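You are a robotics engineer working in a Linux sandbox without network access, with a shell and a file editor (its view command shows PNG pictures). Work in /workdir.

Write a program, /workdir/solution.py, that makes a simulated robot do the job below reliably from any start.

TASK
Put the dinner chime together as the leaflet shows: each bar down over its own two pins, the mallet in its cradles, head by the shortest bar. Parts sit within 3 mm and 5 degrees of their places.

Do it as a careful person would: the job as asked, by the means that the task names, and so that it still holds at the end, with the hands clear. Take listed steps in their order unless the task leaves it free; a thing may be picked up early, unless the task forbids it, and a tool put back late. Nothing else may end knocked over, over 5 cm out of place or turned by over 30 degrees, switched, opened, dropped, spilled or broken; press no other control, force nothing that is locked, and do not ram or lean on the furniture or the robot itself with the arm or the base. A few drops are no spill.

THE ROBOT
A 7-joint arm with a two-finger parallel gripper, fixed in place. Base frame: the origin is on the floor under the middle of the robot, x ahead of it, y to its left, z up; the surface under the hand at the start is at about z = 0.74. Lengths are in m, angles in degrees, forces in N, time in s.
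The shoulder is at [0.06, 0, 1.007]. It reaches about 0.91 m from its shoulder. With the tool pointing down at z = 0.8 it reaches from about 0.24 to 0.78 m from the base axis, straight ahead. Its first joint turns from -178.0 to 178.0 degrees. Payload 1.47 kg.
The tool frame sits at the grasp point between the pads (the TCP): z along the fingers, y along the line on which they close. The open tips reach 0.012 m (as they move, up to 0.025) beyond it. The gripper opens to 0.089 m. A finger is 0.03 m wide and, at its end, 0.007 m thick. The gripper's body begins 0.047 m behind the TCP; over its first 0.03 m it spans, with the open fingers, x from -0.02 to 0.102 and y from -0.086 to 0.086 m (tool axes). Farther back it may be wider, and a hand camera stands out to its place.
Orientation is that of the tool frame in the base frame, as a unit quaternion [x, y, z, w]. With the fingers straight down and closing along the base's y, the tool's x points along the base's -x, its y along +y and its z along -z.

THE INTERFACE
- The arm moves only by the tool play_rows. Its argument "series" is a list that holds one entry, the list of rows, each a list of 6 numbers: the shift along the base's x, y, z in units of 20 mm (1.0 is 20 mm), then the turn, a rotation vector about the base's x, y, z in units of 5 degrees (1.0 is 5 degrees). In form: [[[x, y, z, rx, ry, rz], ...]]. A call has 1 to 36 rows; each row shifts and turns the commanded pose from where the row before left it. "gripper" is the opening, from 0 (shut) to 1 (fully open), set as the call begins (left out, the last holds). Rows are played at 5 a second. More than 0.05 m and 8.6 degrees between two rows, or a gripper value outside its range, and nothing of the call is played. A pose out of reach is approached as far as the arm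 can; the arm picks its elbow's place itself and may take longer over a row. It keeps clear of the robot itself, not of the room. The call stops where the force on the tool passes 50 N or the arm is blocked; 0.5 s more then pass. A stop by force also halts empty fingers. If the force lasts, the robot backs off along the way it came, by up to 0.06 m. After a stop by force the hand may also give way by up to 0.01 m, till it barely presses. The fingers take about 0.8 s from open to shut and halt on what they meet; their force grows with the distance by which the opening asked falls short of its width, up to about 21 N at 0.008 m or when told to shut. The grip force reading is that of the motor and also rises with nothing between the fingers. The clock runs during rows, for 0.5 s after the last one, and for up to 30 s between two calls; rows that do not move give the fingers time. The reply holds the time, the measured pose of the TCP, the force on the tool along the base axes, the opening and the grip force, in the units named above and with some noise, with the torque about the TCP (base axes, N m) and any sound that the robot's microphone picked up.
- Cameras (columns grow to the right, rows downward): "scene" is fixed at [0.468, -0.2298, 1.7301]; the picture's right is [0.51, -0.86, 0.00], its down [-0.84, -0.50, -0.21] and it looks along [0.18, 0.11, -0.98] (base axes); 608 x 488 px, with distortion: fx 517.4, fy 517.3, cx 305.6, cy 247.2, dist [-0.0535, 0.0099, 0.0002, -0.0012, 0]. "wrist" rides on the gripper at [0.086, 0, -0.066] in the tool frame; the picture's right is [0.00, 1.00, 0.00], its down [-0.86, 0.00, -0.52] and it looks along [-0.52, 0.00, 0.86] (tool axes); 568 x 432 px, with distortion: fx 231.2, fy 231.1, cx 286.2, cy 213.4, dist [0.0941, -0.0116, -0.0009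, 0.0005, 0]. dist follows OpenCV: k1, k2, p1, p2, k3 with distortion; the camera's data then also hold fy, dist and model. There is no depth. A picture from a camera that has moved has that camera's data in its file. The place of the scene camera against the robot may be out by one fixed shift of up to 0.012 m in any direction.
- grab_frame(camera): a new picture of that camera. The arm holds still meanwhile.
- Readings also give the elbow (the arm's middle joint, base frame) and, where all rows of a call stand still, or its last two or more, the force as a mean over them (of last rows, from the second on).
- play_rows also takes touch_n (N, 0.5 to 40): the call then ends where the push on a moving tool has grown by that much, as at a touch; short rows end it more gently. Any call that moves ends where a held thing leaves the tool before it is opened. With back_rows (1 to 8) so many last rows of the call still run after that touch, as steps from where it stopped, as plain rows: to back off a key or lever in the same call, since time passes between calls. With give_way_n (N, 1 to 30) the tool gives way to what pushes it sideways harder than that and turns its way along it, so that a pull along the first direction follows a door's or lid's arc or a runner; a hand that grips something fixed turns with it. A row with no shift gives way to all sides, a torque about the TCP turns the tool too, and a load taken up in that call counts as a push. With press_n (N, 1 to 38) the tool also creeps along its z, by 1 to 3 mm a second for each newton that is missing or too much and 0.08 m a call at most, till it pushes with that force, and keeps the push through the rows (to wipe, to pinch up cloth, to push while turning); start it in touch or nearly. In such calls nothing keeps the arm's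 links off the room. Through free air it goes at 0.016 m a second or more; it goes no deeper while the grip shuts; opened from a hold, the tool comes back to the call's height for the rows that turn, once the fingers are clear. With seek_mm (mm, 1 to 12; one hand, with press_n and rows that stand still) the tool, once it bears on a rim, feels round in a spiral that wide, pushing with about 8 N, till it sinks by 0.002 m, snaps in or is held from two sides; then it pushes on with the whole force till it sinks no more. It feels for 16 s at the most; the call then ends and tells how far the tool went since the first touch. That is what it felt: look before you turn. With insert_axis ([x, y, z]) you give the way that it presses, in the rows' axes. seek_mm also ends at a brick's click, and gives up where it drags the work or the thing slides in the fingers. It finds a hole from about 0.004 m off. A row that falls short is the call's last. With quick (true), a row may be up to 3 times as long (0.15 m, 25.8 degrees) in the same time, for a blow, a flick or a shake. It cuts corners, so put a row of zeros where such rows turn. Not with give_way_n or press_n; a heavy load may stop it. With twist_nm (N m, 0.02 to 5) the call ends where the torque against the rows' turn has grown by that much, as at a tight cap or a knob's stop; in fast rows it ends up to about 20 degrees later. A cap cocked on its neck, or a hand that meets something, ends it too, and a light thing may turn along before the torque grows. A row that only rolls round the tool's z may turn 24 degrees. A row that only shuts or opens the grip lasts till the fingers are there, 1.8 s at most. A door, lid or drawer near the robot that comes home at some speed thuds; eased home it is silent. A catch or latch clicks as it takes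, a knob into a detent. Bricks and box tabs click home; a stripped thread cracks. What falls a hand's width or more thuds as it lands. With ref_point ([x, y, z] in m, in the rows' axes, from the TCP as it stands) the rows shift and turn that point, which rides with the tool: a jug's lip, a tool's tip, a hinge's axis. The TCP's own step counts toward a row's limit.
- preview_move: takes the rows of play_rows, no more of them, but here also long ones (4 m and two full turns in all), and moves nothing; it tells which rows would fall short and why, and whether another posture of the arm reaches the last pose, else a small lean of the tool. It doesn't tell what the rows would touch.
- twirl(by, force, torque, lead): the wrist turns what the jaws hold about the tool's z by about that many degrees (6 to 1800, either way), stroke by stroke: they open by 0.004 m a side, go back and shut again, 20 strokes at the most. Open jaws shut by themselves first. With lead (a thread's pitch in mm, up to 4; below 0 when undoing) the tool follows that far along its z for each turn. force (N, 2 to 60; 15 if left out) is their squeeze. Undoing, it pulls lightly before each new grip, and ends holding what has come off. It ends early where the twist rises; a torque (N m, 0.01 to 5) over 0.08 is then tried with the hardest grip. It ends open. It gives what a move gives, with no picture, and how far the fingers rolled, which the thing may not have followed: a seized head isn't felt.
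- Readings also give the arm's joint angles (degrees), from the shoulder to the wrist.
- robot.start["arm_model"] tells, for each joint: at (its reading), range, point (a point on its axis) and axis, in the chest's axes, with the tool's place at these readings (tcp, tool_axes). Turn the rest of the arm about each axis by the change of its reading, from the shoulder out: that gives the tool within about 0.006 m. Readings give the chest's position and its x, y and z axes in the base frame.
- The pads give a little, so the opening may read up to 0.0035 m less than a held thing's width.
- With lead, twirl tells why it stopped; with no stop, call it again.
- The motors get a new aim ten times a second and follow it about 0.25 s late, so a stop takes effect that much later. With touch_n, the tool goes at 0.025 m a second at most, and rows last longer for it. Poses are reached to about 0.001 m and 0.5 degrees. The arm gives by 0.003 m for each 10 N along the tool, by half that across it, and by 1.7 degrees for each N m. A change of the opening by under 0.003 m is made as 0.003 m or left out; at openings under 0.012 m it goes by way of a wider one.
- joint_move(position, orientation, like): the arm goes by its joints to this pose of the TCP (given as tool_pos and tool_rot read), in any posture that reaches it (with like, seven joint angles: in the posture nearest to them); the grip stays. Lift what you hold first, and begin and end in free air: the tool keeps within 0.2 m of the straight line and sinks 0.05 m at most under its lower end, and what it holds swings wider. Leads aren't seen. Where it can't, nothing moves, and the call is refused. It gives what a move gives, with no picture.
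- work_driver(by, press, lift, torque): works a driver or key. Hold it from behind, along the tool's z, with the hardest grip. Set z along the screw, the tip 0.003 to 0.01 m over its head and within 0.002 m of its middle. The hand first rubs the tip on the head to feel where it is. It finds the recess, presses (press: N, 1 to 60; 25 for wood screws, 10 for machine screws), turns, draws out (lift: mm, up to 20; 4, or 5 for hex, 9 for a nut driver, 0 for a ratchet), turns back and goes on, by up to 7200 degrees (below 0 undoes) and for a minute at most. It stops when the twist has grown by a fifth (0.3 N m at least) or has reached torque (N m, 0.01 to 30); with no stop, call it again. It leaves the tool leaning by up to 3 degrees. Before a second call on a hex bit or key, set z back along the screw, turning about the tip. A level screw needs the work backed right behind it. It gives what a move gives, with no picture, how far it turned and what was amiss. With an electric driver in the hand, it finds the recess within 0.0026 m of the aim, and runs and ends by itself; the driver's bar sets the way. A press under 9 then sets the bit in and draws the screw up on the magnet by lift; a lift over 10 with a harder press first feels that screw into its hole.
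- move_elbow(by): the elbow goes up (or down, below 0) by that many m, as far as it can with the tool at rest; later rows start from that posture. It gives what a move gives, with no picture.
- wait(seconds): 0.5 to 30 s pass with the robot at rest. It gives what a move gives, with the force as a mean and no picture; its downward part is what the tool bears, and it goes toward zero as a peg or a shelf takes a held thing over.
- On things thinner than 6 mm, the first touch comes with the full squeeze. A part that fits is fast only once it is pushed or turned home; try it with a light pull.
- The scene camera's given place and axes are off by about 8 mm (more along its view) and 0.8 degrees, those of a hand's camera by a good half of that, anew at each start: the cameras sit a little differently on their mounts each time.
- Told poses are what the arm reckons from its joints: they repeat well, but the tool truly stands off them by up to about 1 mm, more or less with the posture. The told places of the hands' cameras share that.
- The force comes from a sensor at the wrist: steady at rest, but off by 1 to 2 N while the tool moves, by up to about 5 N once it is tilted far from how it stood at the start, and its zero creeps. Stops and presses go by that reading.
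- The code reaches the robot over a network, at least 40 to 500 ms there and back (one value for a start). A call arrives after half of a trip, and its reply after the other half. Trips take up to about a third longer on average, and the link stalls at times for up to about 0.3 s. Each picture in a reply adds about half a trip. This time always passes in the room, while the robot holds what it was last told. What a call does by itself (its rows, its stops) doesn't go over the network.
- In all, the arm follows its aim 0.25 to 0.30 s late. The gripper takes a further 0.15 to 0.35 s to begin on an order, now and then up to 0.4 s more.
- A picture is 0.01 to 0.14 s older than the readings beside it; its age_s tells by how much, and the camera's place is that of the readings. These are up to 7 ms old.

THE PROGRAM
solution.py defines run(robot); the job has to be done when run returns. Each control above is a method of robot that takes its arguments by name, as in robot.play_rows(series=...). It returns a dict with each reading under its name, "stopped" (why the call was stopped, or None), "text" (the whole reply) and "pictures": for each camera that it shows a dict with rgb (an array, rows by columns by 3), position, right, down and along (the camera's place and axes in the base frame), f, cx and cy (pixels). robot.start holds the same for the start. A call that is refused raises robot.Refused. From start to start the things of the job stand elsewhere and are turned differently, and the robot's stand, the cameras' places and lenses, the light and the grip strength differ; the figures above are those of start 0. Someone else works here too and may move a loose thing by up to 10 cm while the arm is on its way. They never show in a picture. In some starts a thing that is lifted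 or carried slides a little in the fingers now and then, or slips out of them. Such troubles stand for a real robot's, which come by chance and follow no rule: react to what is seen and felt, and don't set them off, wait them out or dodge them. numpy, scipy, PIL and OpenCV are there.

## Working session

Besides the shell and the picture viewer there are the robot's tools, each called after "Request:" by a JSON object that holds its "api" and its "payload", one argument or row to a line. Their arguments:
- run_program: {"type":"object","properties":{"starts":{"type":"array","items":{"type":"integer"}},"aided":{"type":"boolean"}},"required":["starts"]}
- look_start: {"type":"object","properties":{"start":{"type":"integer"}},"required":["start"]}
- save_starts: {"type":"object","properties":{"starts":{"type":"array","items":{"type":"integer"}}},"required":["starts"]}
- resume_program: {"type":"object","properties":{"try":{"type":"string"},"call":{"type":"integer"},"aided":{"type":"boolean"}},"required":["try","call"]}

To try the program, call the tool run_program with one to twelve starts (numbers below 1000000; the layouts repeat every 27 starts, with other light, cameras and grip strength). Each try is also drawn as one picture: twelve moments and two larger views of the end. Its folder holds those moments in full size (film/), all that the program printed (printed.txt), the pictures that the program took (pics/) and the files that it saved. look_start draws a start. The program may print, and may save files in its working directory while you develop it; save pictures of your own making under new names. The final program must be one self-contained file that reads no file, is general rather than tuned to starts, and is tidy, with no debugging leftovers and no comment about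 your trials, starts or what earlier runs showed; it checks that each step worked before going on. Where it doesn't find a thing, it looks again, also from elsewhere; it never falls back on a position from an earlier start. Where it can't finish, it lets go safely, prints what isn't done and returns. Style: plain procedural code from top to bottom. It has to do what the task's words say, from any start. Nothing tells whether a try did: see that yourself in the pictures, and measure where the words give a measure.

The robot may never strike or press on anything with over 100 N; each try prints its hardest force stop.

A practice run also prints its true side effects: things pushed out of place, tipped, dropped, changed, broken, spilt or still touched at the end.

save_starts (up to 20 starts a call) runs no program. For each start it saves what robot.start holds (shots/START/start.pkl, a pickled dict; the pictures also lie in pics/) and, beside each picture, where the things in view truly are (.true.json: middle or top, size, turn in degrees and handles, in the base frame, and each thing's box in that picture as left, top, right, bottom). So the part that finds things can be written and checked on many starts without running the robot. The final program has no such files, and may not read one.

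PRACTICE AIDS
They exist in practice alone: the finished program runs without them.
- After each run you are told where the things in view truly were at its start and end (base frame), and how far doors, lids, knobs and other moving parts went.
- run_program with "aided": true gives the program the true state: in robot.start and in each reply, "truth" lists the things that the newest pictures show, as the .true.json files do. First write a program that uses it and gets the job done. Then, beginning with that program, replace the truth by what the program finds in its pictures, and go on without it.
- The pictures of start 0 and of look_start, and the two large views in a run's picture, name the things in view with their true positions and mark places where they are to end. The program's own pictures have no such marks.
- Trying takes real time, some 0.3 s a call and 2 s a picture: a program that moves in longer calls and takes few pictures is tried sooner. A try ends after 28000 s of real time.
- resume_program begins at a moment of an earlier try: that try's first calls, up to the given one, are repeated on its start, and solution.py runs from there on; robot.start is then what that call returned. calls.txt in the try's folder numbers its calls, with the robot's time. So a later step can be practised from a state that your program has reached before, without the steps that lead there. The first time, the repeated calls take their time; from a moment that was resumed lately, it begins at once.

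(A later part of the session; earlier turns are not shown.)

```bash
cd /workdir; cat dev/p3_log.py; cat dev/score.py; cat dev/brief.sh; cat dev/tv.py; cat dev/ed.py
```

```text
# ================================================================ DEV LOGGING
import pickle as _pk, time as _tm, functools as _ft
_run = run
import builtins as _b
_log = []
def print(*a):
    if not _log: _log.append(open("log.txt", "w", buffering=1))
    _b.print(*a, file=_log[0])
    if isinstance(a[0], str) and a[0][0].isalpha(): _b.print(*a)
def _fmt(v):
    if isinstance(v, np.ndarray) and v.shape == (4, 4):
        if v[2, 2] < 0: a = angles_of(v, 0)
        else: a = Rotation.from_matrix(v[:3, :3]).as_euler("ZYX", degrees=True)
        return "<%.4f %.4f %.4f | %.1f %.1f %.1f>" % (*v[:3, 3], *a)
    if isinstance(v, dict) and "rgb" in v: return "view"
    if isinstance(v, dict): return "{" + ", ".join("%s:%s" % (k, _fmt(x)) for k, x in v.items()) + "}"
    if isinstance(v, (tuple, list)): return "(" + ", ".join(map(_fmt, v)) + ")"
    if isinstance(v, float): return "%.4f" % v
    return str(v)
class _R:
    def __init__(s, r): s.r = r; s.start = r.start; s.Refused = r.Refused; s.n = 0; s.truth = {}
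    def tr(s, r):
        for t in r.get("truth", []):
            old = s.truth.get(t["name"]); new = (t["centre"], t["yaw"], t["tilt"])
            if old is None or np.abs(np.array(old[0]) - new[0]).max() > 0.0015 or abs(old[1] - new[1]) > 1.5 or abs(old[2]-new[2])>1.5:
                print("      TRUTH", t["name"], new); s.truth[t["name"]] = new
    def play_rows(s, **k):
        r = s.r.play_rows(**k); s.n += 1
        extra = [l for l in r['text'].split('\n') if not l.split(':')[0] in ('time_s','tool_pos','tool_rot','ft_force','mean force','torque','opening','grip_force','joint angles','elbow','chest position','chest axes',"joints allow a turn about the tool's z of",'taken')]
        t = shift(*r["tool_pos"]); t[:3, :3] = Rotation.from_quat(r["tool_rot"]).as_matrix()
        print("    #%d t%.0f rows%d" % (s.n, r["time_s"], len(k["series"][0])), {a: round(float(b), 2) for a, b in k.items() if a != "series"}, _fmt(t), "F", r.get("mean force", r["ft_force"]), "op", r["opening"], "J", np.round(r["joint angles"]).astype(int).tolist(), extra or "")
        return r
    def grab_frame(s, **k):
        r = s.r.grab_frame(**k); s.n += 1
        st = {a: b for a, b in state.items() if a not in ("robot", "first_view")}
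        pic = dict(r["pictures"][k["camera"]]); rgb = pic.pop("rgb")
        cv2.imwrite("v%03d.png" % s.n, np.asarray(rgb)[..., ::-1])
        _pk.dump(dict(pic=pic, state=st, truth=r.get("truth"), camera=k["camera"]), open("v%03d.pkl" % s.n, "wb"))
        print("    #%d picture" % s.n, k["camera"]); s.tr(r)
        return r
    def __getattr__(s, a):
        def f(**k):
            r = getattr(s.r, a)(**k); s.n += 1; print("    #%d" % s.n, a, r["tool_pos"], np.round(r["joint angles"]).tolist(), r["stopped"]); return r
        return f
def _wrap(name, enter=False, post=None):
    f = globals()[name]
    def g(*a, **k):
        if enter: print(">>", name, _fmt(a))
        t = _tm.process_time(); r = f(*a, **k)
        print("  " + name, "=", _fmt(r), post() if post else "", "(%.1fs)" % (_tm.process_time() - t))
        return r
    globals()[name] = g
for _n in ("fit_part", "pick", "set_in", "put_back"): _wrap(_n, True)
for _n in ("find_box", "find_parts", "plan_grip", "refit", "measure_mount", "off_seat", "is_seated"): _wrap(_n)
_wrap("update_box", post=lambda: _fmt(state["box"]))
_wrap("measure_in_hand", post=lambda: _fmt(state["in_hand"][1][:3, 3].tolist()) + " tip %.1f " % np.degrees(np.arcsin(state["in_hand"][1][2, 0])) + _fmt(state["tool"] @ state["in_hand"][1]))
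def run(robot):
    r = _R(robot); r.tr(robot.start); _run(r)
# score.py : paste-free summary of runs from their logs
import sys,glob,re,os
for pat in sys.argv[1:]:
  for d in sorted(glob.glob('/workdir/runs/'+pat+'*'),key=lambda s:(s[:-len(s.split('_')[-1])],int(s.split('start')[-1]))):
    if not os.path.exists(d+'/log.txt'): continue
    L=open(d+'/log.txt').read().split('\n')
    att=[l[13:-1].replace(', ','.') for l in L if l.startswith('>> fit_part')]
    msgs=[l for l in L if l and l[0].isalpha()]
    oor=sum('out of reach' in l for l in L); left=sum('left the tool' in l for l in L)
    print(os.path.basename(d),' '.join(att),'| oor',oor,'left',left,'|','; '.join(msgs)[:300])
#!/bin/bash
# brief.sh run_start
f=/workdir/runs/$1/log.txt; [ -f $f ] || f=/workdir/runs/$1/printed.txt
grep -v -E "^  (off_seat|refit|update_box = True|measure_in_hand = True|find_box|is_seated = True)|picture|TRUTH" $f | grep -E "^>>|^[a-z]|stopped in row [0-9]+: the (held|arm)|out of reach|= False|= None|joint_move|plan_grip" | cut -c1-${2:-200}
import pickle,json,time,sys
exec(open('/workdir/dev/p1_vision.py').read())
TN=['longest chime bar','long chime bar','short chime bar','shortest chime bar','chime mallet']
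def reset():
    mount=shift(0.0864,0,-0.0664); mount[:3,:3]=np.array([[0,1,0],[-.8561,0,-.5167],[-.5167,0,.8561]]).T
    state.update(table=0.74,box=None,seated=set(),mount=mount,mount_error=np.eye(4))
reset()
def lv(f,op=0.0887):
    r=pickle.load(open(f,'rb')); k=list(r['pictures'])[-1]
    return make_view(r['pictures'][k],r.get('opening',op) if k=='wrist' else None),r
def err(pose,t,part):
    if pose is None: return 'NONE'
    d=(pose[:3,3]-t['centre'])*1000
    a=bearing(pose[:3,0])-t['yaw']
    if part=='box': d[2]+=32.5; a=wrap(a)
    elif part==MALLET: a=wrap(a)
    else: a=(a-90+90)%180-90
    return '%.0f,%.0f,%.0f/%.1f'%(*d,a)+('!!!' if np.hypot(*d[:2])>35 or abs(a)>5 else '')
def draw(view,items,sc=2):
    im=view['rgb'].copy(); im[view['clear']==0]=im[view['clear']==0]*0.6+[0,0,80]
    im=cv2.resize(np.clip(im*1.2,0,255).astype(np.uint8),None,fx=sc,fy=sc,interpolation=cv2.INTER_CUBIC)
    for pose,fn in items:
        if pose is None: continue
        e=trace(view,pose,fn,2)
        o=fn(carry(np.linalg.inv(pose),view['camera'][:3,3]))
        for p in project(view,carry(pose,o[:,:3])): cv2.circle(im,tuple(((p+.5)*sc-.5).round().astype(int)),1,(255,0,255),-1)
        if e:
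            for p,m in zip(project(view,carry(pose,e['places'])),misses(e,pose)):
                if abs(m)<.8: cv2.circle(im,tuple(((p+.5)*sc-.5).round().astype(int)),1,(0,255,0),-1)
    return im
def sheet(ims,cols,out='/workdir/dev/a.png'):
    h=max(i.shape[0] for i in ims); w=max(i.shape[1] for i in ims)
    ims=[np.pad(i,((0,h-i.shape[0]),(0,w-i.shape[1]),(0,0))) for i in ims]
    while len(ims)%cols: ims.append(ims[0]*0)
    cv2.imwrite(out,np.vstack([np.hstack(ims[i:i+cols]) for i in range(0,len(ims),cols)])[...,::-1])

def find_part(v,p): return find_mallet(v) if p==4 else find_bars(v).get(p)
def find_bar(v,p): return find_bars(v).get(p)
def ld(run,n,setstate=True):
    import glob
    d=glob.glob(f'/workdir/runs/{run:03d}_*')[0] if isinstance(run,int) else '/workdir/runs/'+run
    r=pickle.load(open(f'{d}/v{n:03d}.pkl','rb')); pic=dict(r['pic'],rgb=cv2.imread(f'{d}/v{n:03d}.png')[...,::-1].copy())
    if setstate: state.update(r['state'])
    v=make_view(pic,state['opening'] if r['camera']=='wrist' else None)
    return v,{t['name']:t for t in r['truth'] or []}
def fm(v):
    if v is None: return 'None'
    a=Rotation.from_matrix(v[:3,:3]).as_euler('ZYX',degrees=True)
    return "<%.4f %.4f %.4f | %.1f %.1f %.1f>" % (*v[:3, 3], *a)
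def edit(p, pairs):
    s=open(p).read()
    for a,b in pairs:
        assert s.count(a)==1,(a,s.count(a))
        s=s.replace(a,b)
    open(p,'w').write(s)
P1,P2,P3='/workdir/dev/p1_vision.py','/workdir/dev/p2_motion.py','/workdir/dev/p3_log.py'
```

Request:
{"api": "run_program", "payload": {
  "starts": [4,8,11,14,15,16,17,18,19,20,21,22],
  "aided": true
}}

```text
start 4: the program ran to its end; ended at 190 s after 130 calls; force stops 0; side effects: none; picture: runs/009_start4/film.png
truly, at the start (base frame, m): dinner chime box middle [0.603, -0.185, 0.772], turned -85.0 degrees; longest chime bar middle [0.702, -0.429, 0.756], turned -85.0 degrees; long chime bar middle [0.602, 0.035, 0.756], turned -119.0 degrees; short chime bar middle [0.696, -0.36, 0.756], turned -85.0 degrees; shortest chime bar middle [0.635, 0.097, 0.756], turned -119.0 degrees; chime mallet middle [0.583, -0.425, 0.763], turned -85.0 degrees
truly, at the end (base frame, m): dinner chime box middle [0.603, -0.185, 0.772], turned -85.0 degrees; longest chime bar middle [0.618, -0.115, 0.794], turned -85.0 degrees; long chime bar middle [0.621, -0.161, 0.794], turned -85.0 degrees; short chime bar middle [0.626, -0.206, 0.794], turned -85.0 degrees; shortest chime bar middle [0.628, -0.251, 0.794], turned -85.0 degrees; chime mallet middle [0.511, -0.193, 0.8], turned -85.0 degrees
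the dinner chime is together

start 8: the program ran to its end; ended at 212 s after 142 calls; force stops 0; side effects: none; picture: runs/009_start8/film.png
truly, at the start (base frame, m): dinner chime box middle [0.564, -0.171, 0.772], turned -81.0 degrees; longest chime bar middle [0.577, -0.426, 0.756], turned -92.0 degrees; long chime bar middle [0.653, 0.038, 0.756], turned -126.0 degrees; short chime bar middle [0.58, -0.356, 0.756], turned -92.0 degrees; shortest chime bar middle [0.695, 0.094, 0.756], turned -126.0 degrees; chime mallet middle [0.46, -0.406, 0.763], turned -92.0 degrees; right bar rest middle [0.534, -0.39, 0.754], turned -92.0 degrees
truly, at the end (base frame, m): dinner chime box middle [0.564, -0.171, 0.772], turned -81.0 degrees; longest chime bar middle [0.573, -0.101, 0.794], turned -81.0 degrees; long chime bar middle [0.581, -0.146, 0.794], turned -82.0 degrees; short chime bar middle [0.588, -0.191, 0.794], turned -81.0 degrees; shortest chime bar middle [0.595, -0.237, 0.794], turned -81.0 degrees; chime mallet middle [0.473, -0.188, 0.8], turned -81.0 degrees
the dinner chime is together

start 11: the program ran to its end; ended at 430 s after 289 calls; force stops 0; side effects: none; picture: runs/009_start11/film.png
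truly, at the start (base frame, m): dinner chime box middle [0.698, -0.171, 0.772], turned 83.0 degrees; longest chime bar middle [0.718, -0.446, 0.756], turned -79.0 degrees; long chime bar middle [0.664, 0.039, 0.756], turned -111.0 degrees; short chime bar middle [0.704, -0.377, 0.756], turned -79.0 degrees; shortest chime bar middle [0.689, 0.104, 0.756], turned -111.0 degrees; chime mallet middle [0.442, -0.486, 0.75], turned -105.0 degrees; left bar rest middle [0.676, 0.072, 0.746], turned -111.0 degrees
truly, at the end (base frame, m): dinner chime box middle [0.644, -0.157, 0.772], turned 83.0 degrees; longest chime bar middle [0.617, -0.223, 0.794], turned -97.0 degrees; long chime bar middle [0.622, -0.178, 0.794], turned -97.0 degrees; short chime bar middle [0.627, -0.133, 0.794], turned -97.0 degrees; shortest chime bar middle [0.632, -0.086, 0.794], turned -96.0 degrees; chime mallet middle [0.736, -0.167, 0.8], turned 83.0 degrees
the shortest bar or the box is not to be seen
the shortest bar or the box is not to be seen
the shortest bar or the box is not to be seen
the shortest bar or the box is not to be seen
the shortest bar or the box is not to be seen
the dinner chime is together

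start 14: the program ran to its end; ended at 373 s after 198 calls; force stops 0; side effects: none; picture: runs/009_start14/film.png
truly, at the start (base frame, m): dinner chime box middle [0.492, -0.166, 0.772], turned 90.0 degrees; longest chime bar middle [0.67, -0.458, 0.756], turned -114.0 degrees; long chime bar middle [0.709, -0.11, 0.756], turned -83.0 degrees; short chime bar middle [0.699, -0.395, 0.756], turned -114.0 degrees; shortest chime bar middle [0.7, -0.041, 0.756], turned -83.0 degrees; chime mallet middle [0.368, -0.391, 0.75], turned -66.0 degrees
truly, at the end (base frame, m): dinner chime box middle [0.492, -0.166, 0.772], turned 90.0 degrees; longest chime bar middle [0.473, -0.236, 0.794], turned -90.0 degrees; long chime bar middle [0.473, -0.189, 0.794], turned -90.0 degrees; short chime bar middle [0.473, -0.144, 0.794], turned -90.0 degrees; shortest chime bar middle [0.473, -0.097, 0.794], turned -90.0 degrees; chime mallet middle [0.585, -0.165, 0.8], turned 90.0 degrees
the shortest bar cannot be set in as it lies in the hand
the shortest bar or the box is not to be seen
the dinner chime is together

start 15: the program ran to its end; ended at 217 s after 136 calls; force stops 0; side effects: none; picture: runs/009_start15/film.png
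truly, at the start (base frame, m): dinner chime box middle [0.612, -0.172, 0.772], turned -95.0 degrees; longest chime bar middle [0.741, -0.465, 0.756], turned -82.0 degrees; long chime bar middle [0.632, 0.034, 0.756], turned -61.0 degrees; short chime bar middle [0.732, -0.396, 0.756], turned -82.0 degrees; shortest chime bar middle [0.598, 0.095, 0.756], turned -61.0 degrees; chime mallet middle [0.377, -0.342, 0.75], turned -32.0 degrees; left bar rest middle [0.615, 0.065, 0.746], turned -61.0 degrees
truly, at the end (base frame, m): dinner chime box middle [0.612, -0.172, 0.772], turned -95.0 degrees; longest chime bar middle [0.638, -0.105, 0.794], turned -96.0 degrees; long chime bar middle [0.635, -0.15, 0.794], turned -95.0 degrees; short chime bar middle [0.631, -0.196, 0.794], turned -95.0 degrees; shortest chime bar middle [0.627, -0.243, 0.794], turned -95.0 degrees; chime mallet middle [0.521, -0.165, 0.8], turned -95.0 degrees
the dinner chime is together

start 16: the program ran to its end; ended at 197 s after 133 calls; force stops 0; side effects: none; picture: runs/009_start16/film.png
truly, at the start (base frame, m): dinner chime box middle [0.571, -0.233, 0.772], turned 83.0 degrees; longest chime bar middle [0.661, -0.513, 0.756], turned -105.0 degrees; long chime bar middle [0.563, -0.04, 0.756], turned -125.0 degrees; short chime bar middle [0.68, -0.446, 0.756], turned -105.0 degrees; shortest chime bar middle [0.603, 0.017, 0.756], turned -125.0 degrees; chime mallet middle [0.551, -0.467, 0.763], turned -105.0 degrees
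truly, at the end (base frame, m): dinner chime box middle [0.571, -0.234, 0.772], turned 83.0 degrees; longest chime bar middle [0.544, -0.3, 0.794], turned -97.0 degrees; long chime bar middle [0.55, -0.254, 0.794], turned -97.0 degrees; short chime bar middle [0.555, -0.209, 0.794], turned -97.0 degrees; shortest chime bar middle [0.561, -0.162, 0.794], turned -97.0 degrees; chime mallet middle [0.663, -0.243, 0.8], turned 83.0 degrees
the dinner chime is together

start 17: the program ran to its end; ended at 209 s after 146 calls; force stops 0; side effects: none; picture: runs/009_start17/film.png
truly, at the start (base frame, m): dinner chime box middle [0.622, -0.268, 0.772], turned -86.0 degrees; longest chime bar middle [0.71, -0.517, 0.756], turned -93.0 degrees; long chime bar middle [0.662, -0.09, 0.756], turned -90.0 degrees; short chime bar middle [0.714, -0.448, 0.756], turned -93.0 degrees; shortest chime bar middle [0.662, -0.02, 0.756], turned -90.0 degrees; chime mallet middle [0.379, -0.604, 0.75], turned 23.0 degrees; left bar rest middle [0.662, -0.055, 0.746], turned -90.0 degrees; right bar rest middle [0.667, -0.48, 0.754], turned -93.0 degrees
truly, at the end (base frame, m): dinner chime box middle [0.622, -0.268, 0.772], turned -86.0 degrees; longest chime bar middle [0.637, -0.199, 0.794], turned -86.0 degrees; long chime bar middle [0.641, -0.244, 0.794], turned -86.0 degrees; short chime bar middle [0.643, -0.29, 0.794], turned -87.0 degrees; shortest chime bar middle [0.647, -0.336, 0.794], turned -86.0 degrees; chime mallet middle [0.53, -0.276, 0.8], turned -86.0 degrees
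the dinner chime is together

start 18: the program ran to its end; ended at 837 s after 351 calls; force stops 0; side effects: none; picture: runs/009_start18/film.png
truly, at the start (base frame, m): dinner chime box middle [0.639, -0.242, 0.772], turned -89.0 degrees; longest chime bar middle [0.655, -0.495, 0.756], turned -83.0 degrees; long chime bar middle [0.477, -0.063, 0.756], turned -104.0 degrees; short chime bar middle [0.647, -0.426, 0.756], turned -83.0 degrees; shortest chime bar middle [0.493, 0.005, 0.756], turned -104.0 degrees; chime mallet middle [0.441, -0.371, 0.75], turned -108.0 degrees; left bar rest middle [0.485, -0.029, 0.746], turned -104.0 degrees; right bar rest middle [0.606, -0.466, 0.754], turned -83.0 degrees
truly, at the end (base frame, m): dinner chime box middle [0.639, -0.242, 0.772], turned -89.0 degrees; longest chime bar middle [0.657, -0.172, 0.794], turned -89.0 degrees; long chime bar middle [0.659, -0.219, 0.794], turned -90.0 degrees; short chime bar middle [0.66, -0.265, 0.794], turned -89.0 degrees; shortest chime bar middle [0.66, -0.312, 0.794], turned -89.0 degrees; chime mallet middle [0.505, -0.312, 0.75], turned -98.0 degrees
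the mallet slipped out of the fingers
the fingers did not get down round the mallet
the fingers did not get down round the mallet
the fingers did not get down round the mallet
the fingers did not get down round the mallet
the fingers did not get down round the mallet
the fingers did not get down round the mallet
the fingers did not get down round the mallet
the fingers did not get down round the mallet
the fingers did not get down round the mallet
the fingers did not get down round the mallet
the fingers did not get down round the mallet
the fingers did not get down round the mallet
not done: mallet

start 19: the program ran to its end; ended at 214 s after 139 calls; force stops 0; side effects: none; picture: runs/009_start19/film.png
truly, at the start (base frame, m): dinner chime box middle [0.575, -0.274, 0.772], turned -84.0 degrees; longest chime bar middle [0.684, -0.541, 0.756], turned -77.0 degrees; long chime bar middle [0.611, -0.052, 0.756], turned -84.0 degrees; short chime bar middle [0.669, -0.473, 0.756], turned -77.0 degrees; shortest chime bar middle [0.604, 0.018, 0.756], turned -84.0 degrees; chime mallet middle [0.396, -0.491, 0.75], turned -39.0 degrees
truly, at the end (base frame, m): dinner chime box middle [0.575, -0.274, 0.772], turned -84.0 degrees; longest chime bar middle [0.588, -0.202, 0.794], turned -84.0 degrees; long chime bar middle [0.594, -0.249, 0.794], turned -84.0 degrees; short chime bar middle [0.598, -0.295, 0.794], turned -84.0 degrees; shortest chime bar middle [0.603, -0.341, 0.794], turned -84.0 degrees; chime mallet middle [0.485, -0.286, 0.8], turned -84.0 degrees
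the dinner chime is together

start 20: the program ran to its end; ended at 236 s after 129 calls; force stops 0; side effects: none; picture: runs/009_start20/film.png
truly, at the start (base frame, m): dinner chime box middle [0.596, -0.181, 0.772], turned 80.0 degrees; longest chime bar middle [0.623, -0.442, 0.756], turned -74.0 degrees; long chime bar middle [0.705, 0.035, 0.756], turned -65.0 degrees; short chime bar middle [0.603, -0.375, 0.756], turned -74.0 degrees; shortest chime bar middle [0.675, 0.098, 0.756], turned -65.0 degrees; chime mallet middle [0.505, -0.461, 0.763], turned -74.0 degrees; left bar rest middle [0.69, 0.067, 0.746], turned -65.0 degrees
truly, at the end (base frame, m): dinner chime box middle [0.548, -0.151, 0.772], turned 80.0 degrees; longest chime bar middle [0.517, -0.215, 0.794], turned -100.0 degrees; long chime bar middle [0.524, -0.17, 0.794], turned -100.0 degrees; short chime bar middle [0.534, -0.125, 0.794], turned -100.0 degrees; shortest chime bar middle [0.542, -0.079, 0.794], turned -100.0 degrees; chime mallet middle [0.64, -0.166, 0.8], turned 80.0 degrees
the dinner chime is together

start 21: the program ran to its end; ended at 226 s after 135 calls; force stops 0; side effects: none; picture: runs/009_start21/film.png
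truly, at the start (base frame, m): dinner chime box middle [0.598, -0.215, 0.772], turned -95.0 degrees; longest chime bar middle [0.724, -0.468, 0.756], turned -62.0 degrees; long chime bar middle [0.636, -0.027, 0.756], turned -55.0 degrees; short chime bar middle [0.691, -0.406, 0.756], turned -62.0 degrees; shortest chime bar middle [0.596, 0.031, 0.756], turned -55.0 degrees; chime mallet middle [0.317, -0.43, 0.75], turned -15.0 degrees; left bar rest middle [0.616, 0.002, 0.746], turned -55.0 degrees
truly, at the end (base frame, m): dinner chime box middle [0.598, -0.215, 0.772], turned -95.0 degrees; longest chime bar middle [0.624, -0.149, 0.794], turned -95.0 degrees; long chime bar middle [0.62, -0.194, 0.794], turned -95.0 degrees; short chime bar middle [0.616, -0.24, 0.794], turned -95.0 degrees; shortest chime bar middle [0.613, -0.286, 0.794], turned -94.0 degrees; chime mallet middle [0.507, -0.209, 0.8], turned -95.0 degrees
the dinner chime is together

start 22: the program ran to its end; ended at 263 s after 164 calls; force stops 0; side effects: none; picture: runs/009_start22/film.png
truly, at the start (base frame, m): dinner chime box middle [0.671, -0.265, 0.772], turned -86.0 degrees; longest chime bar middle [0.737, -0.545, 0.756], turned -98.0 degrees; long chime bar middle [0.663, -0.082, 0.756], turned -109.0 degrees; short chime bar middle [0.747, -0.476, 0.756], turned -98.0 degrees; shortest chime bar middle [0.686, -0.016, 0.756], turned -109.0 degrees; chime mallet middle [0.435, -0.519, 0.75], turned -68.0 degrees
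truly, at the end (base frame, m): dinner chime box middle [0.671, -0.265, 0.772], turned -86.0 degrees; longest chime bar middle [0.686, -0.195, 0.794], turned -86.0 degrees; long chime bar middle [0.69, -0.241, 0.794], turned -86.0 degrees; short chime bar middle [0.692, -0.286, 0.794], turned -86.0 degrees; shortest chime bar middle [0.697, -0.333, 0.794], turned -86.0 degrees; chime mallet middle [0.58, -0.274, 0.8], turned -86.0 degrees
the longest bar slipped out of the fingers
the dinner chime is together
```

```bash
cd /workdir; python3 dev/score.py 009_; awk '/>> fit_part \(4, 0\)/{f=1} f' runs/009_start18/log.txt | head -130 | cut -c1-260
```

```text
009_start4 0.0 1.0 2.0 3.0 4.0 | oor 0 left 0 | the dinner chime is together
009_start8 0.0 1.0 2.0 3.0 3.1 4.0 | oor 0 left 1 | the dinner chime is together
009_start11 0.0 1.0 2.0 3.0 3.1 3.2 3.3 3.4 3.5 4.0 | oor 0 left 0 | the shortest bar or the box is not to be seen; the shortest bar or the box is not to be seen; the shortest bar or the box is not to be seen; the shortest bar or the box is not to be seen; the shortest bar or the box is not to be seen; the dinner chime is together
009_start14 0.0 1.0 2.0 2.1 3.0 3.1 3.2 4.0 | oor 0 left 1 | the shortest bar cannot be set in as it lies in the hand; the shortest bar or the box is not to be seen; the dinner chime is together
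009_start15 0.0 1.0 2.0 3.0 4.0 | oor 0 left 0 | the dinner chime is together
009_start16 0.0 1.0 2.0 3.0 4.0 | oor 0 left 0 | the dinner chime is together
009_start17 0.0 0.1 1.0 2.0 3.0 4.0 | oor 0 left 1 | the dinner chime is together
009_start18 0.0 1.0 2.0 2.1 3.0 4.0 4.1 4.2 4.3 4.4 4.5 4.0 4.1 4.2 4.3 4.4 4.5 4.0 4.1 4.2 4.3 4.4 4.5 | oor 0 left 2 | the mallet slipped out of the fingers; the fingers did not get down round the mallet; the fingers did not get down round the mallet; the fingers did not get down round the mallet; the fingers did not get down round the mallet; the fingers did not get down round the mallet; the fingers did not get do
009_start19 0.0 1.0 2.0 3.0 4.0 | oor 0 left 0 | the dinner chime is together
009_start20 0.0 1.0 2.0 3.0 4.0 | oor 0 left 0 | the dinner chime is together
009_start21 0.0 1.0 2.0 3.0 4.0 | oor 0 left 0 | the dinner chime is together
009_start22 0.0 0.1 1.0 1.1 2.0 3.0 4.0 | oor 0 left 2 | the longest bar slipped out of the fingers; the dinner chime is together
>> fit_part (4, 0)
    #117 t222 rows13 {} <0.4205 -0.1501 1.0189 | -22.6 0.1 0.0> F [-0.5, 0.14, -0.05] op 0.0403 J [-102, -45, 59, 123, 38, 85, -33] 
    #118 joint_move [0.4201, -0.1506, 1.0199] [-23.0, -17.0, 0.0, 126.0, 0.0, 72.0, 0.0] None
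  find_parts = {3:<0.4806 0.0168 0.7532 | 166.7 -0.0 -0.0>, 0:<0.6483 -0.4902 0.7536 | -172.8 0.1 -0.0>, 2:<0.6396 -0.4192 0.7556 | -172.7 0.1 -0.0>, 1:<0.4638 -0.0535 0.7614 | 166.8 -0.1 0.0>}  (0.6s)
    #119 picture scene
  find_parts = {2:<0.6515 -0.2557 0.7982 | 1.3 0.1 -0.0>, 3:<0.6537 -0.3042 0.7918 | 0.9 -0.1 -0.0>, 0:<0.6474 -0.1622 0.8007 | 1.3 0.1 0.0>, 4:<0.4305 -0.3648 0.7498 | -107.4 -3.0 -0.0>}  (0.5s)
    #120 t230 rows17 {'gripper': 1.0} <0.4391 -0.3364 0.8598 | -107.4 25.0 0.1> F [-0.04, -0.46, -0.39] op 0.0884 J [-35, 12, 1, 124, -37, 42, 101] 
    #121 picture wrist
  find_parts = {4:<0.4411 -0.3706 0.7500 | -107.4 -3.0 -0.0>}  (0.6s)
  off_seat = (0.1745, 0.0528)  (0.0s)
>> pick (4, <0.4411 -0.3706 0.7500 | -107.4 -3.0 -0.0>, 0)
  plan_grip = (<0.4461 -0.3548 0.7700 | -107.4 28.0 -0.0>, 0.0303, <0.0053 -0.0000 0.0255 | 0.0 25.0 0.0>)  (0.0s)
    #122 t234 rows6 {'gripper': 0.34} <0.4469 -0.3542 0.8534 | -107.2 28.1 0.0> F [-0.01, -0.32, -0.25] op 0.0307 J [-34, 15, 0, 121, -42, 42, 104] 
    #123 t237 rows9 {'touch_n': 4.0, 'gripper': 0.34} <0.4457 -0.3552 0.8195 | -107.8 28.0 -0.1> F [-0.1, -0.35, -0.07] op 0.0307 J [-33, 19, -2, 122, -44, 39, 108] 
    #124 picture wrist
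  refit = <0.4408 -0.3703 0.7504 | -107.4 -3.3 -0.0>  (0.0s)
  plan_grip = (<0.4458 -0.3544 0.7700 | -107.4 28.3 -0.0>, 0.0303, <0.0055 -0.0000 0.0252 | 0.0 25.0 0.0>)  (0.0s)
    #125 t240 rows6 {'touch_n': 4.0, 'gripper': 0.34} <0.4461 -0.3541 0.7999 | -107.3 28.7 0.2> F [-0.15, -0.31, -0.15] op 0.0307 J [-32, 22, -3, 122, -47, 37, 111] 
    #126 picture wrist
  refit = <0.4410 -0.3701 0.7505 | -107.4 -3.4 -0.0>  (0.0s)
    #127 t243 rows8 {'touch_n': 4.0} <0.4446 -0.3542 0.7702 | -107.2 28.0 -0.1> F [0.11, -0.32, -0.13] op 0.0307 J [-32, 26, -4, 122, -49, 34, 114] 
    #128 picture wrist
  refit = <0.4409 -0.3702 0.7503 | -107.4 -3.6 -0.0>  (0.0s)
    #129 t246 rows3 {'gripper': 0.0} <0.4446 -0.3542 0.7702 | -107.2 28.0 -0.1> F [0.15, -0.32, -0.16] op 0.0099 J [-32, 26, -4, 122, -49, 34, 114] 
    #130 t249 rows6 {} <0.4446 -0.3543 0.7949 | -107.2 28.0 -0.1> F [-0.26, -0.33, -0.26] op 0.0099 J [-32, 22, -3, 122, -47, 36, 110] 
    #131 picture wrist
      TRUTH chime mallet ([0.44, -0.37, 0.775], -107.0, 11)
  measure_in_hand = True (0.0047, -0.0000, 0.0259) tip 24.5 <0.4398 -0.3699 0.7743 | -107.0 -3.5 -0.1> (0.0s)
  pick = True  (0.2s)
>> set_in (4)
  off_seat = (0.1747, 0.0289)  (0.0s)
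    #132 t252 rows7 {} <0.4449 -0.3541 0.8655 | -107.2 28.0 -0.1> F [-0.27, -0.12, -0.45] op 0.0099 J [-32, 14, -2, 121, -40, 44, 102] 
    #133 t254 rows8 {} <0.5240 -0.2576 0.8621 | -93.4 25.4 0.0> F [-0.2, -0.6, 0.1] op 0.0 J [-29, 15, 7, 119, -39, 44, 100] ['stopped in row 5: the held thing left the tool; the commanded pose is now the measured one']
the mallet slipped out of the fingers
  set_in = False  (0.0s)
>> put_back (4)
    #134 t255 rows3 {'gripper': 0.0} <0.5239 -0.2577 0.8621 | -93.4 25.3 0.0> F [-0.37, -0.34, -0.01] op 0.0 J [-29, 15, 7, 119, -39, 44, 100] 
    #135 t258 rows6 {} <0.5237 -0.2574 0.9018 | -93.4 25.3 0.1> F [-0.06, -0.33, -0.17] op 0.0 J [-29, 11, 8, 118, -35, 48, 96] 
  put_back = None  (0.0s)
  fit_part = False  (2.0s)
>> fit_part (4, 1)
    #136 t262 rows14 {'gripper': 1.0} <0.6117 -0.2313 0.8810 | -22.7 25.0 -0.1> F [0.0, 0.18, -0.17] op 0.0888 J [-46, 19, 24, 120, -20, 19, 14] 
    #137 picture wrist
      TRUTH chime mallet ([0.505, -0.312, 0.75], -98.0, 52)
  update_box = True <0.6395 -0.2421 0.7396 | -88.9 -0.0 0.0> (0.0s)
    #138 t266 rows14 {'gripper': 1.0} <0.5248 -0.2431 0.8996 | -93.2 25.2 -0.3> F [-0.38, -0.11, -0.01] op 0.0888 J [-24, 11, 4, 118, -34, 49, 96] 
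    #139 picture wrist
  update_box = True <0.6402 -0.2428 0.7399 | -88.9 0.0 -0.0> (0.0s)
  find_parts = {2:<0.6604 -0.2647 0.7964 | -178.8 -0.5 -0.4>, 3:<0.6599 -0.3115 0.7979 | 0.5 1.2 -0.5>, 4:<0.5051 -0.3130 0.7501 | -97.9 -3.0 0.1>}  (0.9s)
  off_seat = (0.0851, 0.0526)  (0.0s)
>> pick (4, <0.5051 -0.3130 0.7501 | -97.9 -3.0 0.1>, 1)
  plan_grip = (<0.5007 -0.3440 0.7718 | 82.1 27.0 -0.1>, 0.0303, <0.0181 -0.0000 0.0336 | -180.0 -30.0 0.0>)  (1.3s)
    #140 t276 rows32 {'gripper': 0.34} <0.5008 -0.3455 0.8547 | 81.9 26.8 0.0> F [0.03, 0.02, -0.06] op 0.0307 J [-71, 42, 33, 85, 1, 74, -124] 
    #141 t279 rows9 {'touch_n': 4.0, 'gripper': 0.34} <0.5014 -0.3439 0.8218 | 81.9 26.8 0.0> F [-0.22, -0.19, -0.12] op 0.0307 J [-71, 44, 34, 86, -1, 70, -124] 
    #142 picture wrist
  refit = <0.5047 -0.3118 0.7502 | -98.1 -3.4 0.1>  (0.0s)
  plan_grip = (<0.5004 -0.3418 0.7719 | 81.9 21.6 -0.1>, 0.0303, <0.0202 -0.0000 0.0314 | -180.0 -25.0 0.0>)  (1.1s)
    #143 t283 rows6 {'touch_n': 4.0, 'gripper': 0.34} <0.5005 -0.3420 0.8015 | 82.3 21.7 -0.0> F [-0.24, -0.04, 0.02] op 0.0307 J [-70, 43, 33, 92, -4, 64, -122] 
    #144 picture wrist
  refit = <0.5048 -0.3116 0.7500 | -98.1 -3.7 0.1>  (0.0s)
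    #145 t286 rows8 {'touch_n': 4.0} <0.5003 -0.3428 0.8001 | 82.3 21.8 -0.1> F [-1.7, -0.5, 1.0] op 0.0304 J [-70, 43, 32, 92, -4, 63, -122] ["stopped in row 3: the force on the tool changed by as much as was asked; the commanded pose now lies on the row's li
    #146 t287 rows8 {'touch_n': 4.0} <0.5010 -0.3426 0.8001 | 82.4 21.9 -0.0> F [-1.6, -0.2, 1.3] op 0.0307 J [-70, 43, 32, 92, -4, 64, -122] ["stopped in row 3: the force on the tool changed by as much as was asked; the commanded pose now lies on the row's li
    #147 picture wrist
  refit = <0.5046 -0.3117 0.7500 | -98.1 -3.7 0.1>  (0.0s)
the fingers did not get down round the mallet
  pick = False  (2.7s)
  fit_part = False  (3.6s)
>> fit_part (4, 2)
    #148 t290 rows6 {} <0.5004 -0.3422 0.8530 | 81.8 21.9 -0.1> F [-0.2, -0.06, 0.19] op 0.0307 J [-71, 38, 34, 90, -2, 69, -122] 
    #149 t295 rows20 {'gripper': 1.0} <0.6127 -0.2303 0.8798 | -22.8 25.1 -0.0> F [-0.13, -0.05, -0.08] op 0.0888 J [-28, 17, 5, 120, -4, 17, 4] 
    #150 picture wrist
  update_box = True <0.6394 -0.2424 0.7400 | -88.9 -0.0 0.0> (0.0s)
    #151 t300 rows15 {'gripper': 1.0} <0.5079 -0.2818 0.8601 | -97.7 24.5 0.2> F [-0.29, 0.02, -0.17] op 0.0888 J [-1, 16, -25, 120, -26, 40, 92] 
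    #152 picture wrist
  find_box = <0.6428 -0.2426 0.7400 | -88.9 0.0 -0.0>  (0.1s)
  update_box = True <0.6451 -0.2425 0.7400 | -88.9 0.0 -0.0> (0.2s)
  find_parts = {4:<0.5051 -0.3125 0.7503 | -98.1 -3.0 0.0>}  (0.7s)
  off_seat = (0.0881, 0.0525)  (0.0s)
>> pick (4, <0.5051 -0.3125 0.7503 | -98.1 -3.0 0.0>, 2)
  plan_grip = (<0.5028 -0.3281 0.7695 | -98.1 13.0 0.0>, 0.0303, <-0.0197 -0.0000 0.0152 | 0.0 10.0 0.0>)  (0.6s)
    #153 t305 rows6 {'gripper': 0.34} <0.5029 -0.3286 0.8517 | -98.3 13.4 -0.2> F [-0.17, -0.1, -0.34] op 0.0307 J [-14, 21, -21, 113, -7, 42, 71] 
    #154 t308 rows9 {'touch_n': 4.0, 'gripper': 0.34} <0.5025 -0.3283 0.8198 | -98.2 12.9 0.0> F [-0.28, -0.12, -0.04] op 0.0307 J [-14, 24, -20, 115, -6, 37, 70] 
    #155 picture wrist
  refit = <0.5047 -0.3120 0.7508 | -98.1 -3.4 0.0>  (0.0s)
  plan_grip = (<0.5026 -0.3268 0.7713 | -98.1 18.4 0.0>, 0.0303, <-0.0206 -0.0000 0.0147 | 0.0 15.0 0.0>)  (0.5s)
    #156 t311 rows6 {'touch_n': 4.0, 'gripper': 0.34} <0.5035 -0.3270 0.8110 | -98.2 16.5 0.3> F [-0.6, 0.1, 1.5] op 0.0307 J [-13, 25, -20, 116, -12, 34, 76] ["stopped in row 4: the force on the tool changed by as much as was asked; the commanded pose now lie
    #157 t312 rows6 {'touch_n': 4.0, 'gripper': 0.34} <0.5031 -0.3275 0.8112 | -98.1 17.6 -0.1> F [-0.3, -0.3, 0.6] op 0.0307 J [-12, 25, -21, 116, -13, 34, 78] ["stopped in row 2: the force on the tool changed by as much as was asked; the commanded pose now l
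  pick = False  (1.2s)
  fit_part = False  (2.3s)
>> fit_part (4, 3)
    #158 t314 rows6 {} <0.5029 -0.3268 0.8524 | -98.1 17.6 -0.1> F [-0.23, -0.04, -0.06] op 0.0307 J [-11, 20, -22, 115, -14, 39, 77] 
    #159 t319 rows15 {'gripper': 1.0} <0.6177 -0.2315 0.8804 | -22.9 25.3 0.1> F [-0.05, -0.04, 0.04] op 0.0888 J [-27, 18, 4, 119, -4, 18, 3] 
    #160 picture wrist
  find_box = <0.6394 -0.2422 0.7397 | -89.0 -0.0 0.0>  (0.2s)
  update_box = True <0.6394 -0.2422 0.7397 | -89.0 -0.0 0.0> (0.2s)
    #161 t324 rows15 {'gripper': 1.0} <0.5083 -0.2820 0.8594 | -97.8 25.0 0.2> F [-0.02, 0.01, -0.27] op 0.0888 J [1, 17, -28, 121, -26, 39, 92] 
    #162 picture wrist
  find_box = None  (0.1s)
  update_box = False <0.6394 -0.2422 0.7397 | -89.0 -0.0 0.0> (0.2s)
  find_parts = {4:<0.5049 -0.3128 0.7504 | -98.1 -3.0 0.1>}  (0.8s)
  off_seat = (0.0852, 0.0521)  (0.0s)
>> pick (4, <0.5049 -0.3128 0.7504 | -98.1 -3.0 0.1>, 3)
  plan_grip = (<0.4971 -0.3425 0.7729 | 82.4 22.0 -10.1>, 0.0303, <0.0197 -0.0000 0.0325 | -180.0 -25.0 0.0>)  (2.6s)
    #163 t336 rows33 {'gripper': 0.34} <0.4960 -0.3442 0.8527 | 82.5 21.7 -10.5> F [-0.04, 0.13, -0.03] op 0.03 J [-70, 31, 28, 101, 11, 58, -136] 
    #164 t338 rows8 {'touch_n': 4.0, 'gripper': 0.34} <0.4970 -0.3422 0.8229 | 82.4 21.9 -10.0> F [0.08, -0.21, 0.15] op 0.03 J [-69, 34, 27, 101, 11, 55, -136] 
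    #165 picture wrist
  refit = <0.5048 -0.3118 0.7499 | -98.2 -3.5 0.1>  (0.0s)
  plan_grip = (<0.4970 -0.3414 0.7728 | 82.4 21.5 -10.1>, 0.0303, <0.0196 -0.0000 0.0327 | -180.0 -25.0 0.0>)  (2.7s)
    #166 t344 rows7 {'touch_n': 4.0, 'gripper': 0.34} <0.4972 -0.3407 0.8030 | 82.5 21.6 -9.7> F [-0.2, 0.17, 0.01] op 0.03 J [-68, 35, 26, 102, 10, 52, -136] 
    #167 picture wrist
  refit = <0.5050 -0.3115 0.7501 | -98.3 -3.7 0.1>  (0.0s)
    #168 t347 rows9 {'touch_n': 4.0} <0.4977 -0.3416 0.7956 | 82.5 21.6 -9.8> F [-0.3, 0.0, 0.9] op 0.03 J [-68, 36, 26, 102, 10, 51, -137] ["stopped in row 4: the force on the tool changed by as much as was asked; the commanded pose now lies on the row's line
    #169 t348 rows7 {'touch_n': 4.0} <0.4977 -0.3414 0.7955 | 82.6 21.5 -9.9> F [0.1, 0.1, 0.5] op 0.03 J [-68, 36, 26, 102, 10, 51, -137] ["stopped in row 2: the force on the tool changed by as much as was asked; the commanded pose now lies on the row's line,
    #170 picture wrist
  refit = <0.5046 -0.3112 0.7502 | -98.3 -3.9 0.1>  (0.0s)
the fingers did not get down round the mallet
  pick = False  (5.5s)
  fit_part = False  (6.9s)
>> fit_part (4, 4)
    #171 t351 rows6 {} <0.4968 -0.3410 0.8536 | 82.6 21.5 -10.0> F [-0.06, 0.09, 0.56] op 0.03 J [-69, 30, 27, 101, 11, 58, -136] 
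    #172 t356 rows20 {'gripper': 1.0} <0.6122 -0.2314 0.8810 | -23.0 25.1 -0.2> F [-0.23, 0.06, 0.0] op 0.0888 J [-21, 17, -2, 120, 0, 18, 0] 
    #173 picture wrist
  update_box = True <0.6395 -0.2423 0.7396 | -88.9 0.0 0.0> (0.0s)
    #174 t361 rows15 {'gripper': 1.0} <0.5095 -0.2814 0.8602 | -98.4 25.0 0.1> F [-0.41, 0.15, -0.12] op 0.0888 J [8, 18, -35, 120, -21, 39, 90] 
    #175 picture wrist
  find_box = None  (0.1s)
  update_box = True <0.6445 -0.2424 0.7400 | -88.9 0.0 -0.0> (0.2s)
  find_parts = {4:<0.5049 -0.3123 0.7501 | -98.1 -3.0 0.1>}  (0.8s)
  off_seat = (0.0878, 0.0526)  (0.0s)
>> pick (4, <0.5049 -0.3123 0.7501 | -98.1 -3.0 0.1>, 4)
```

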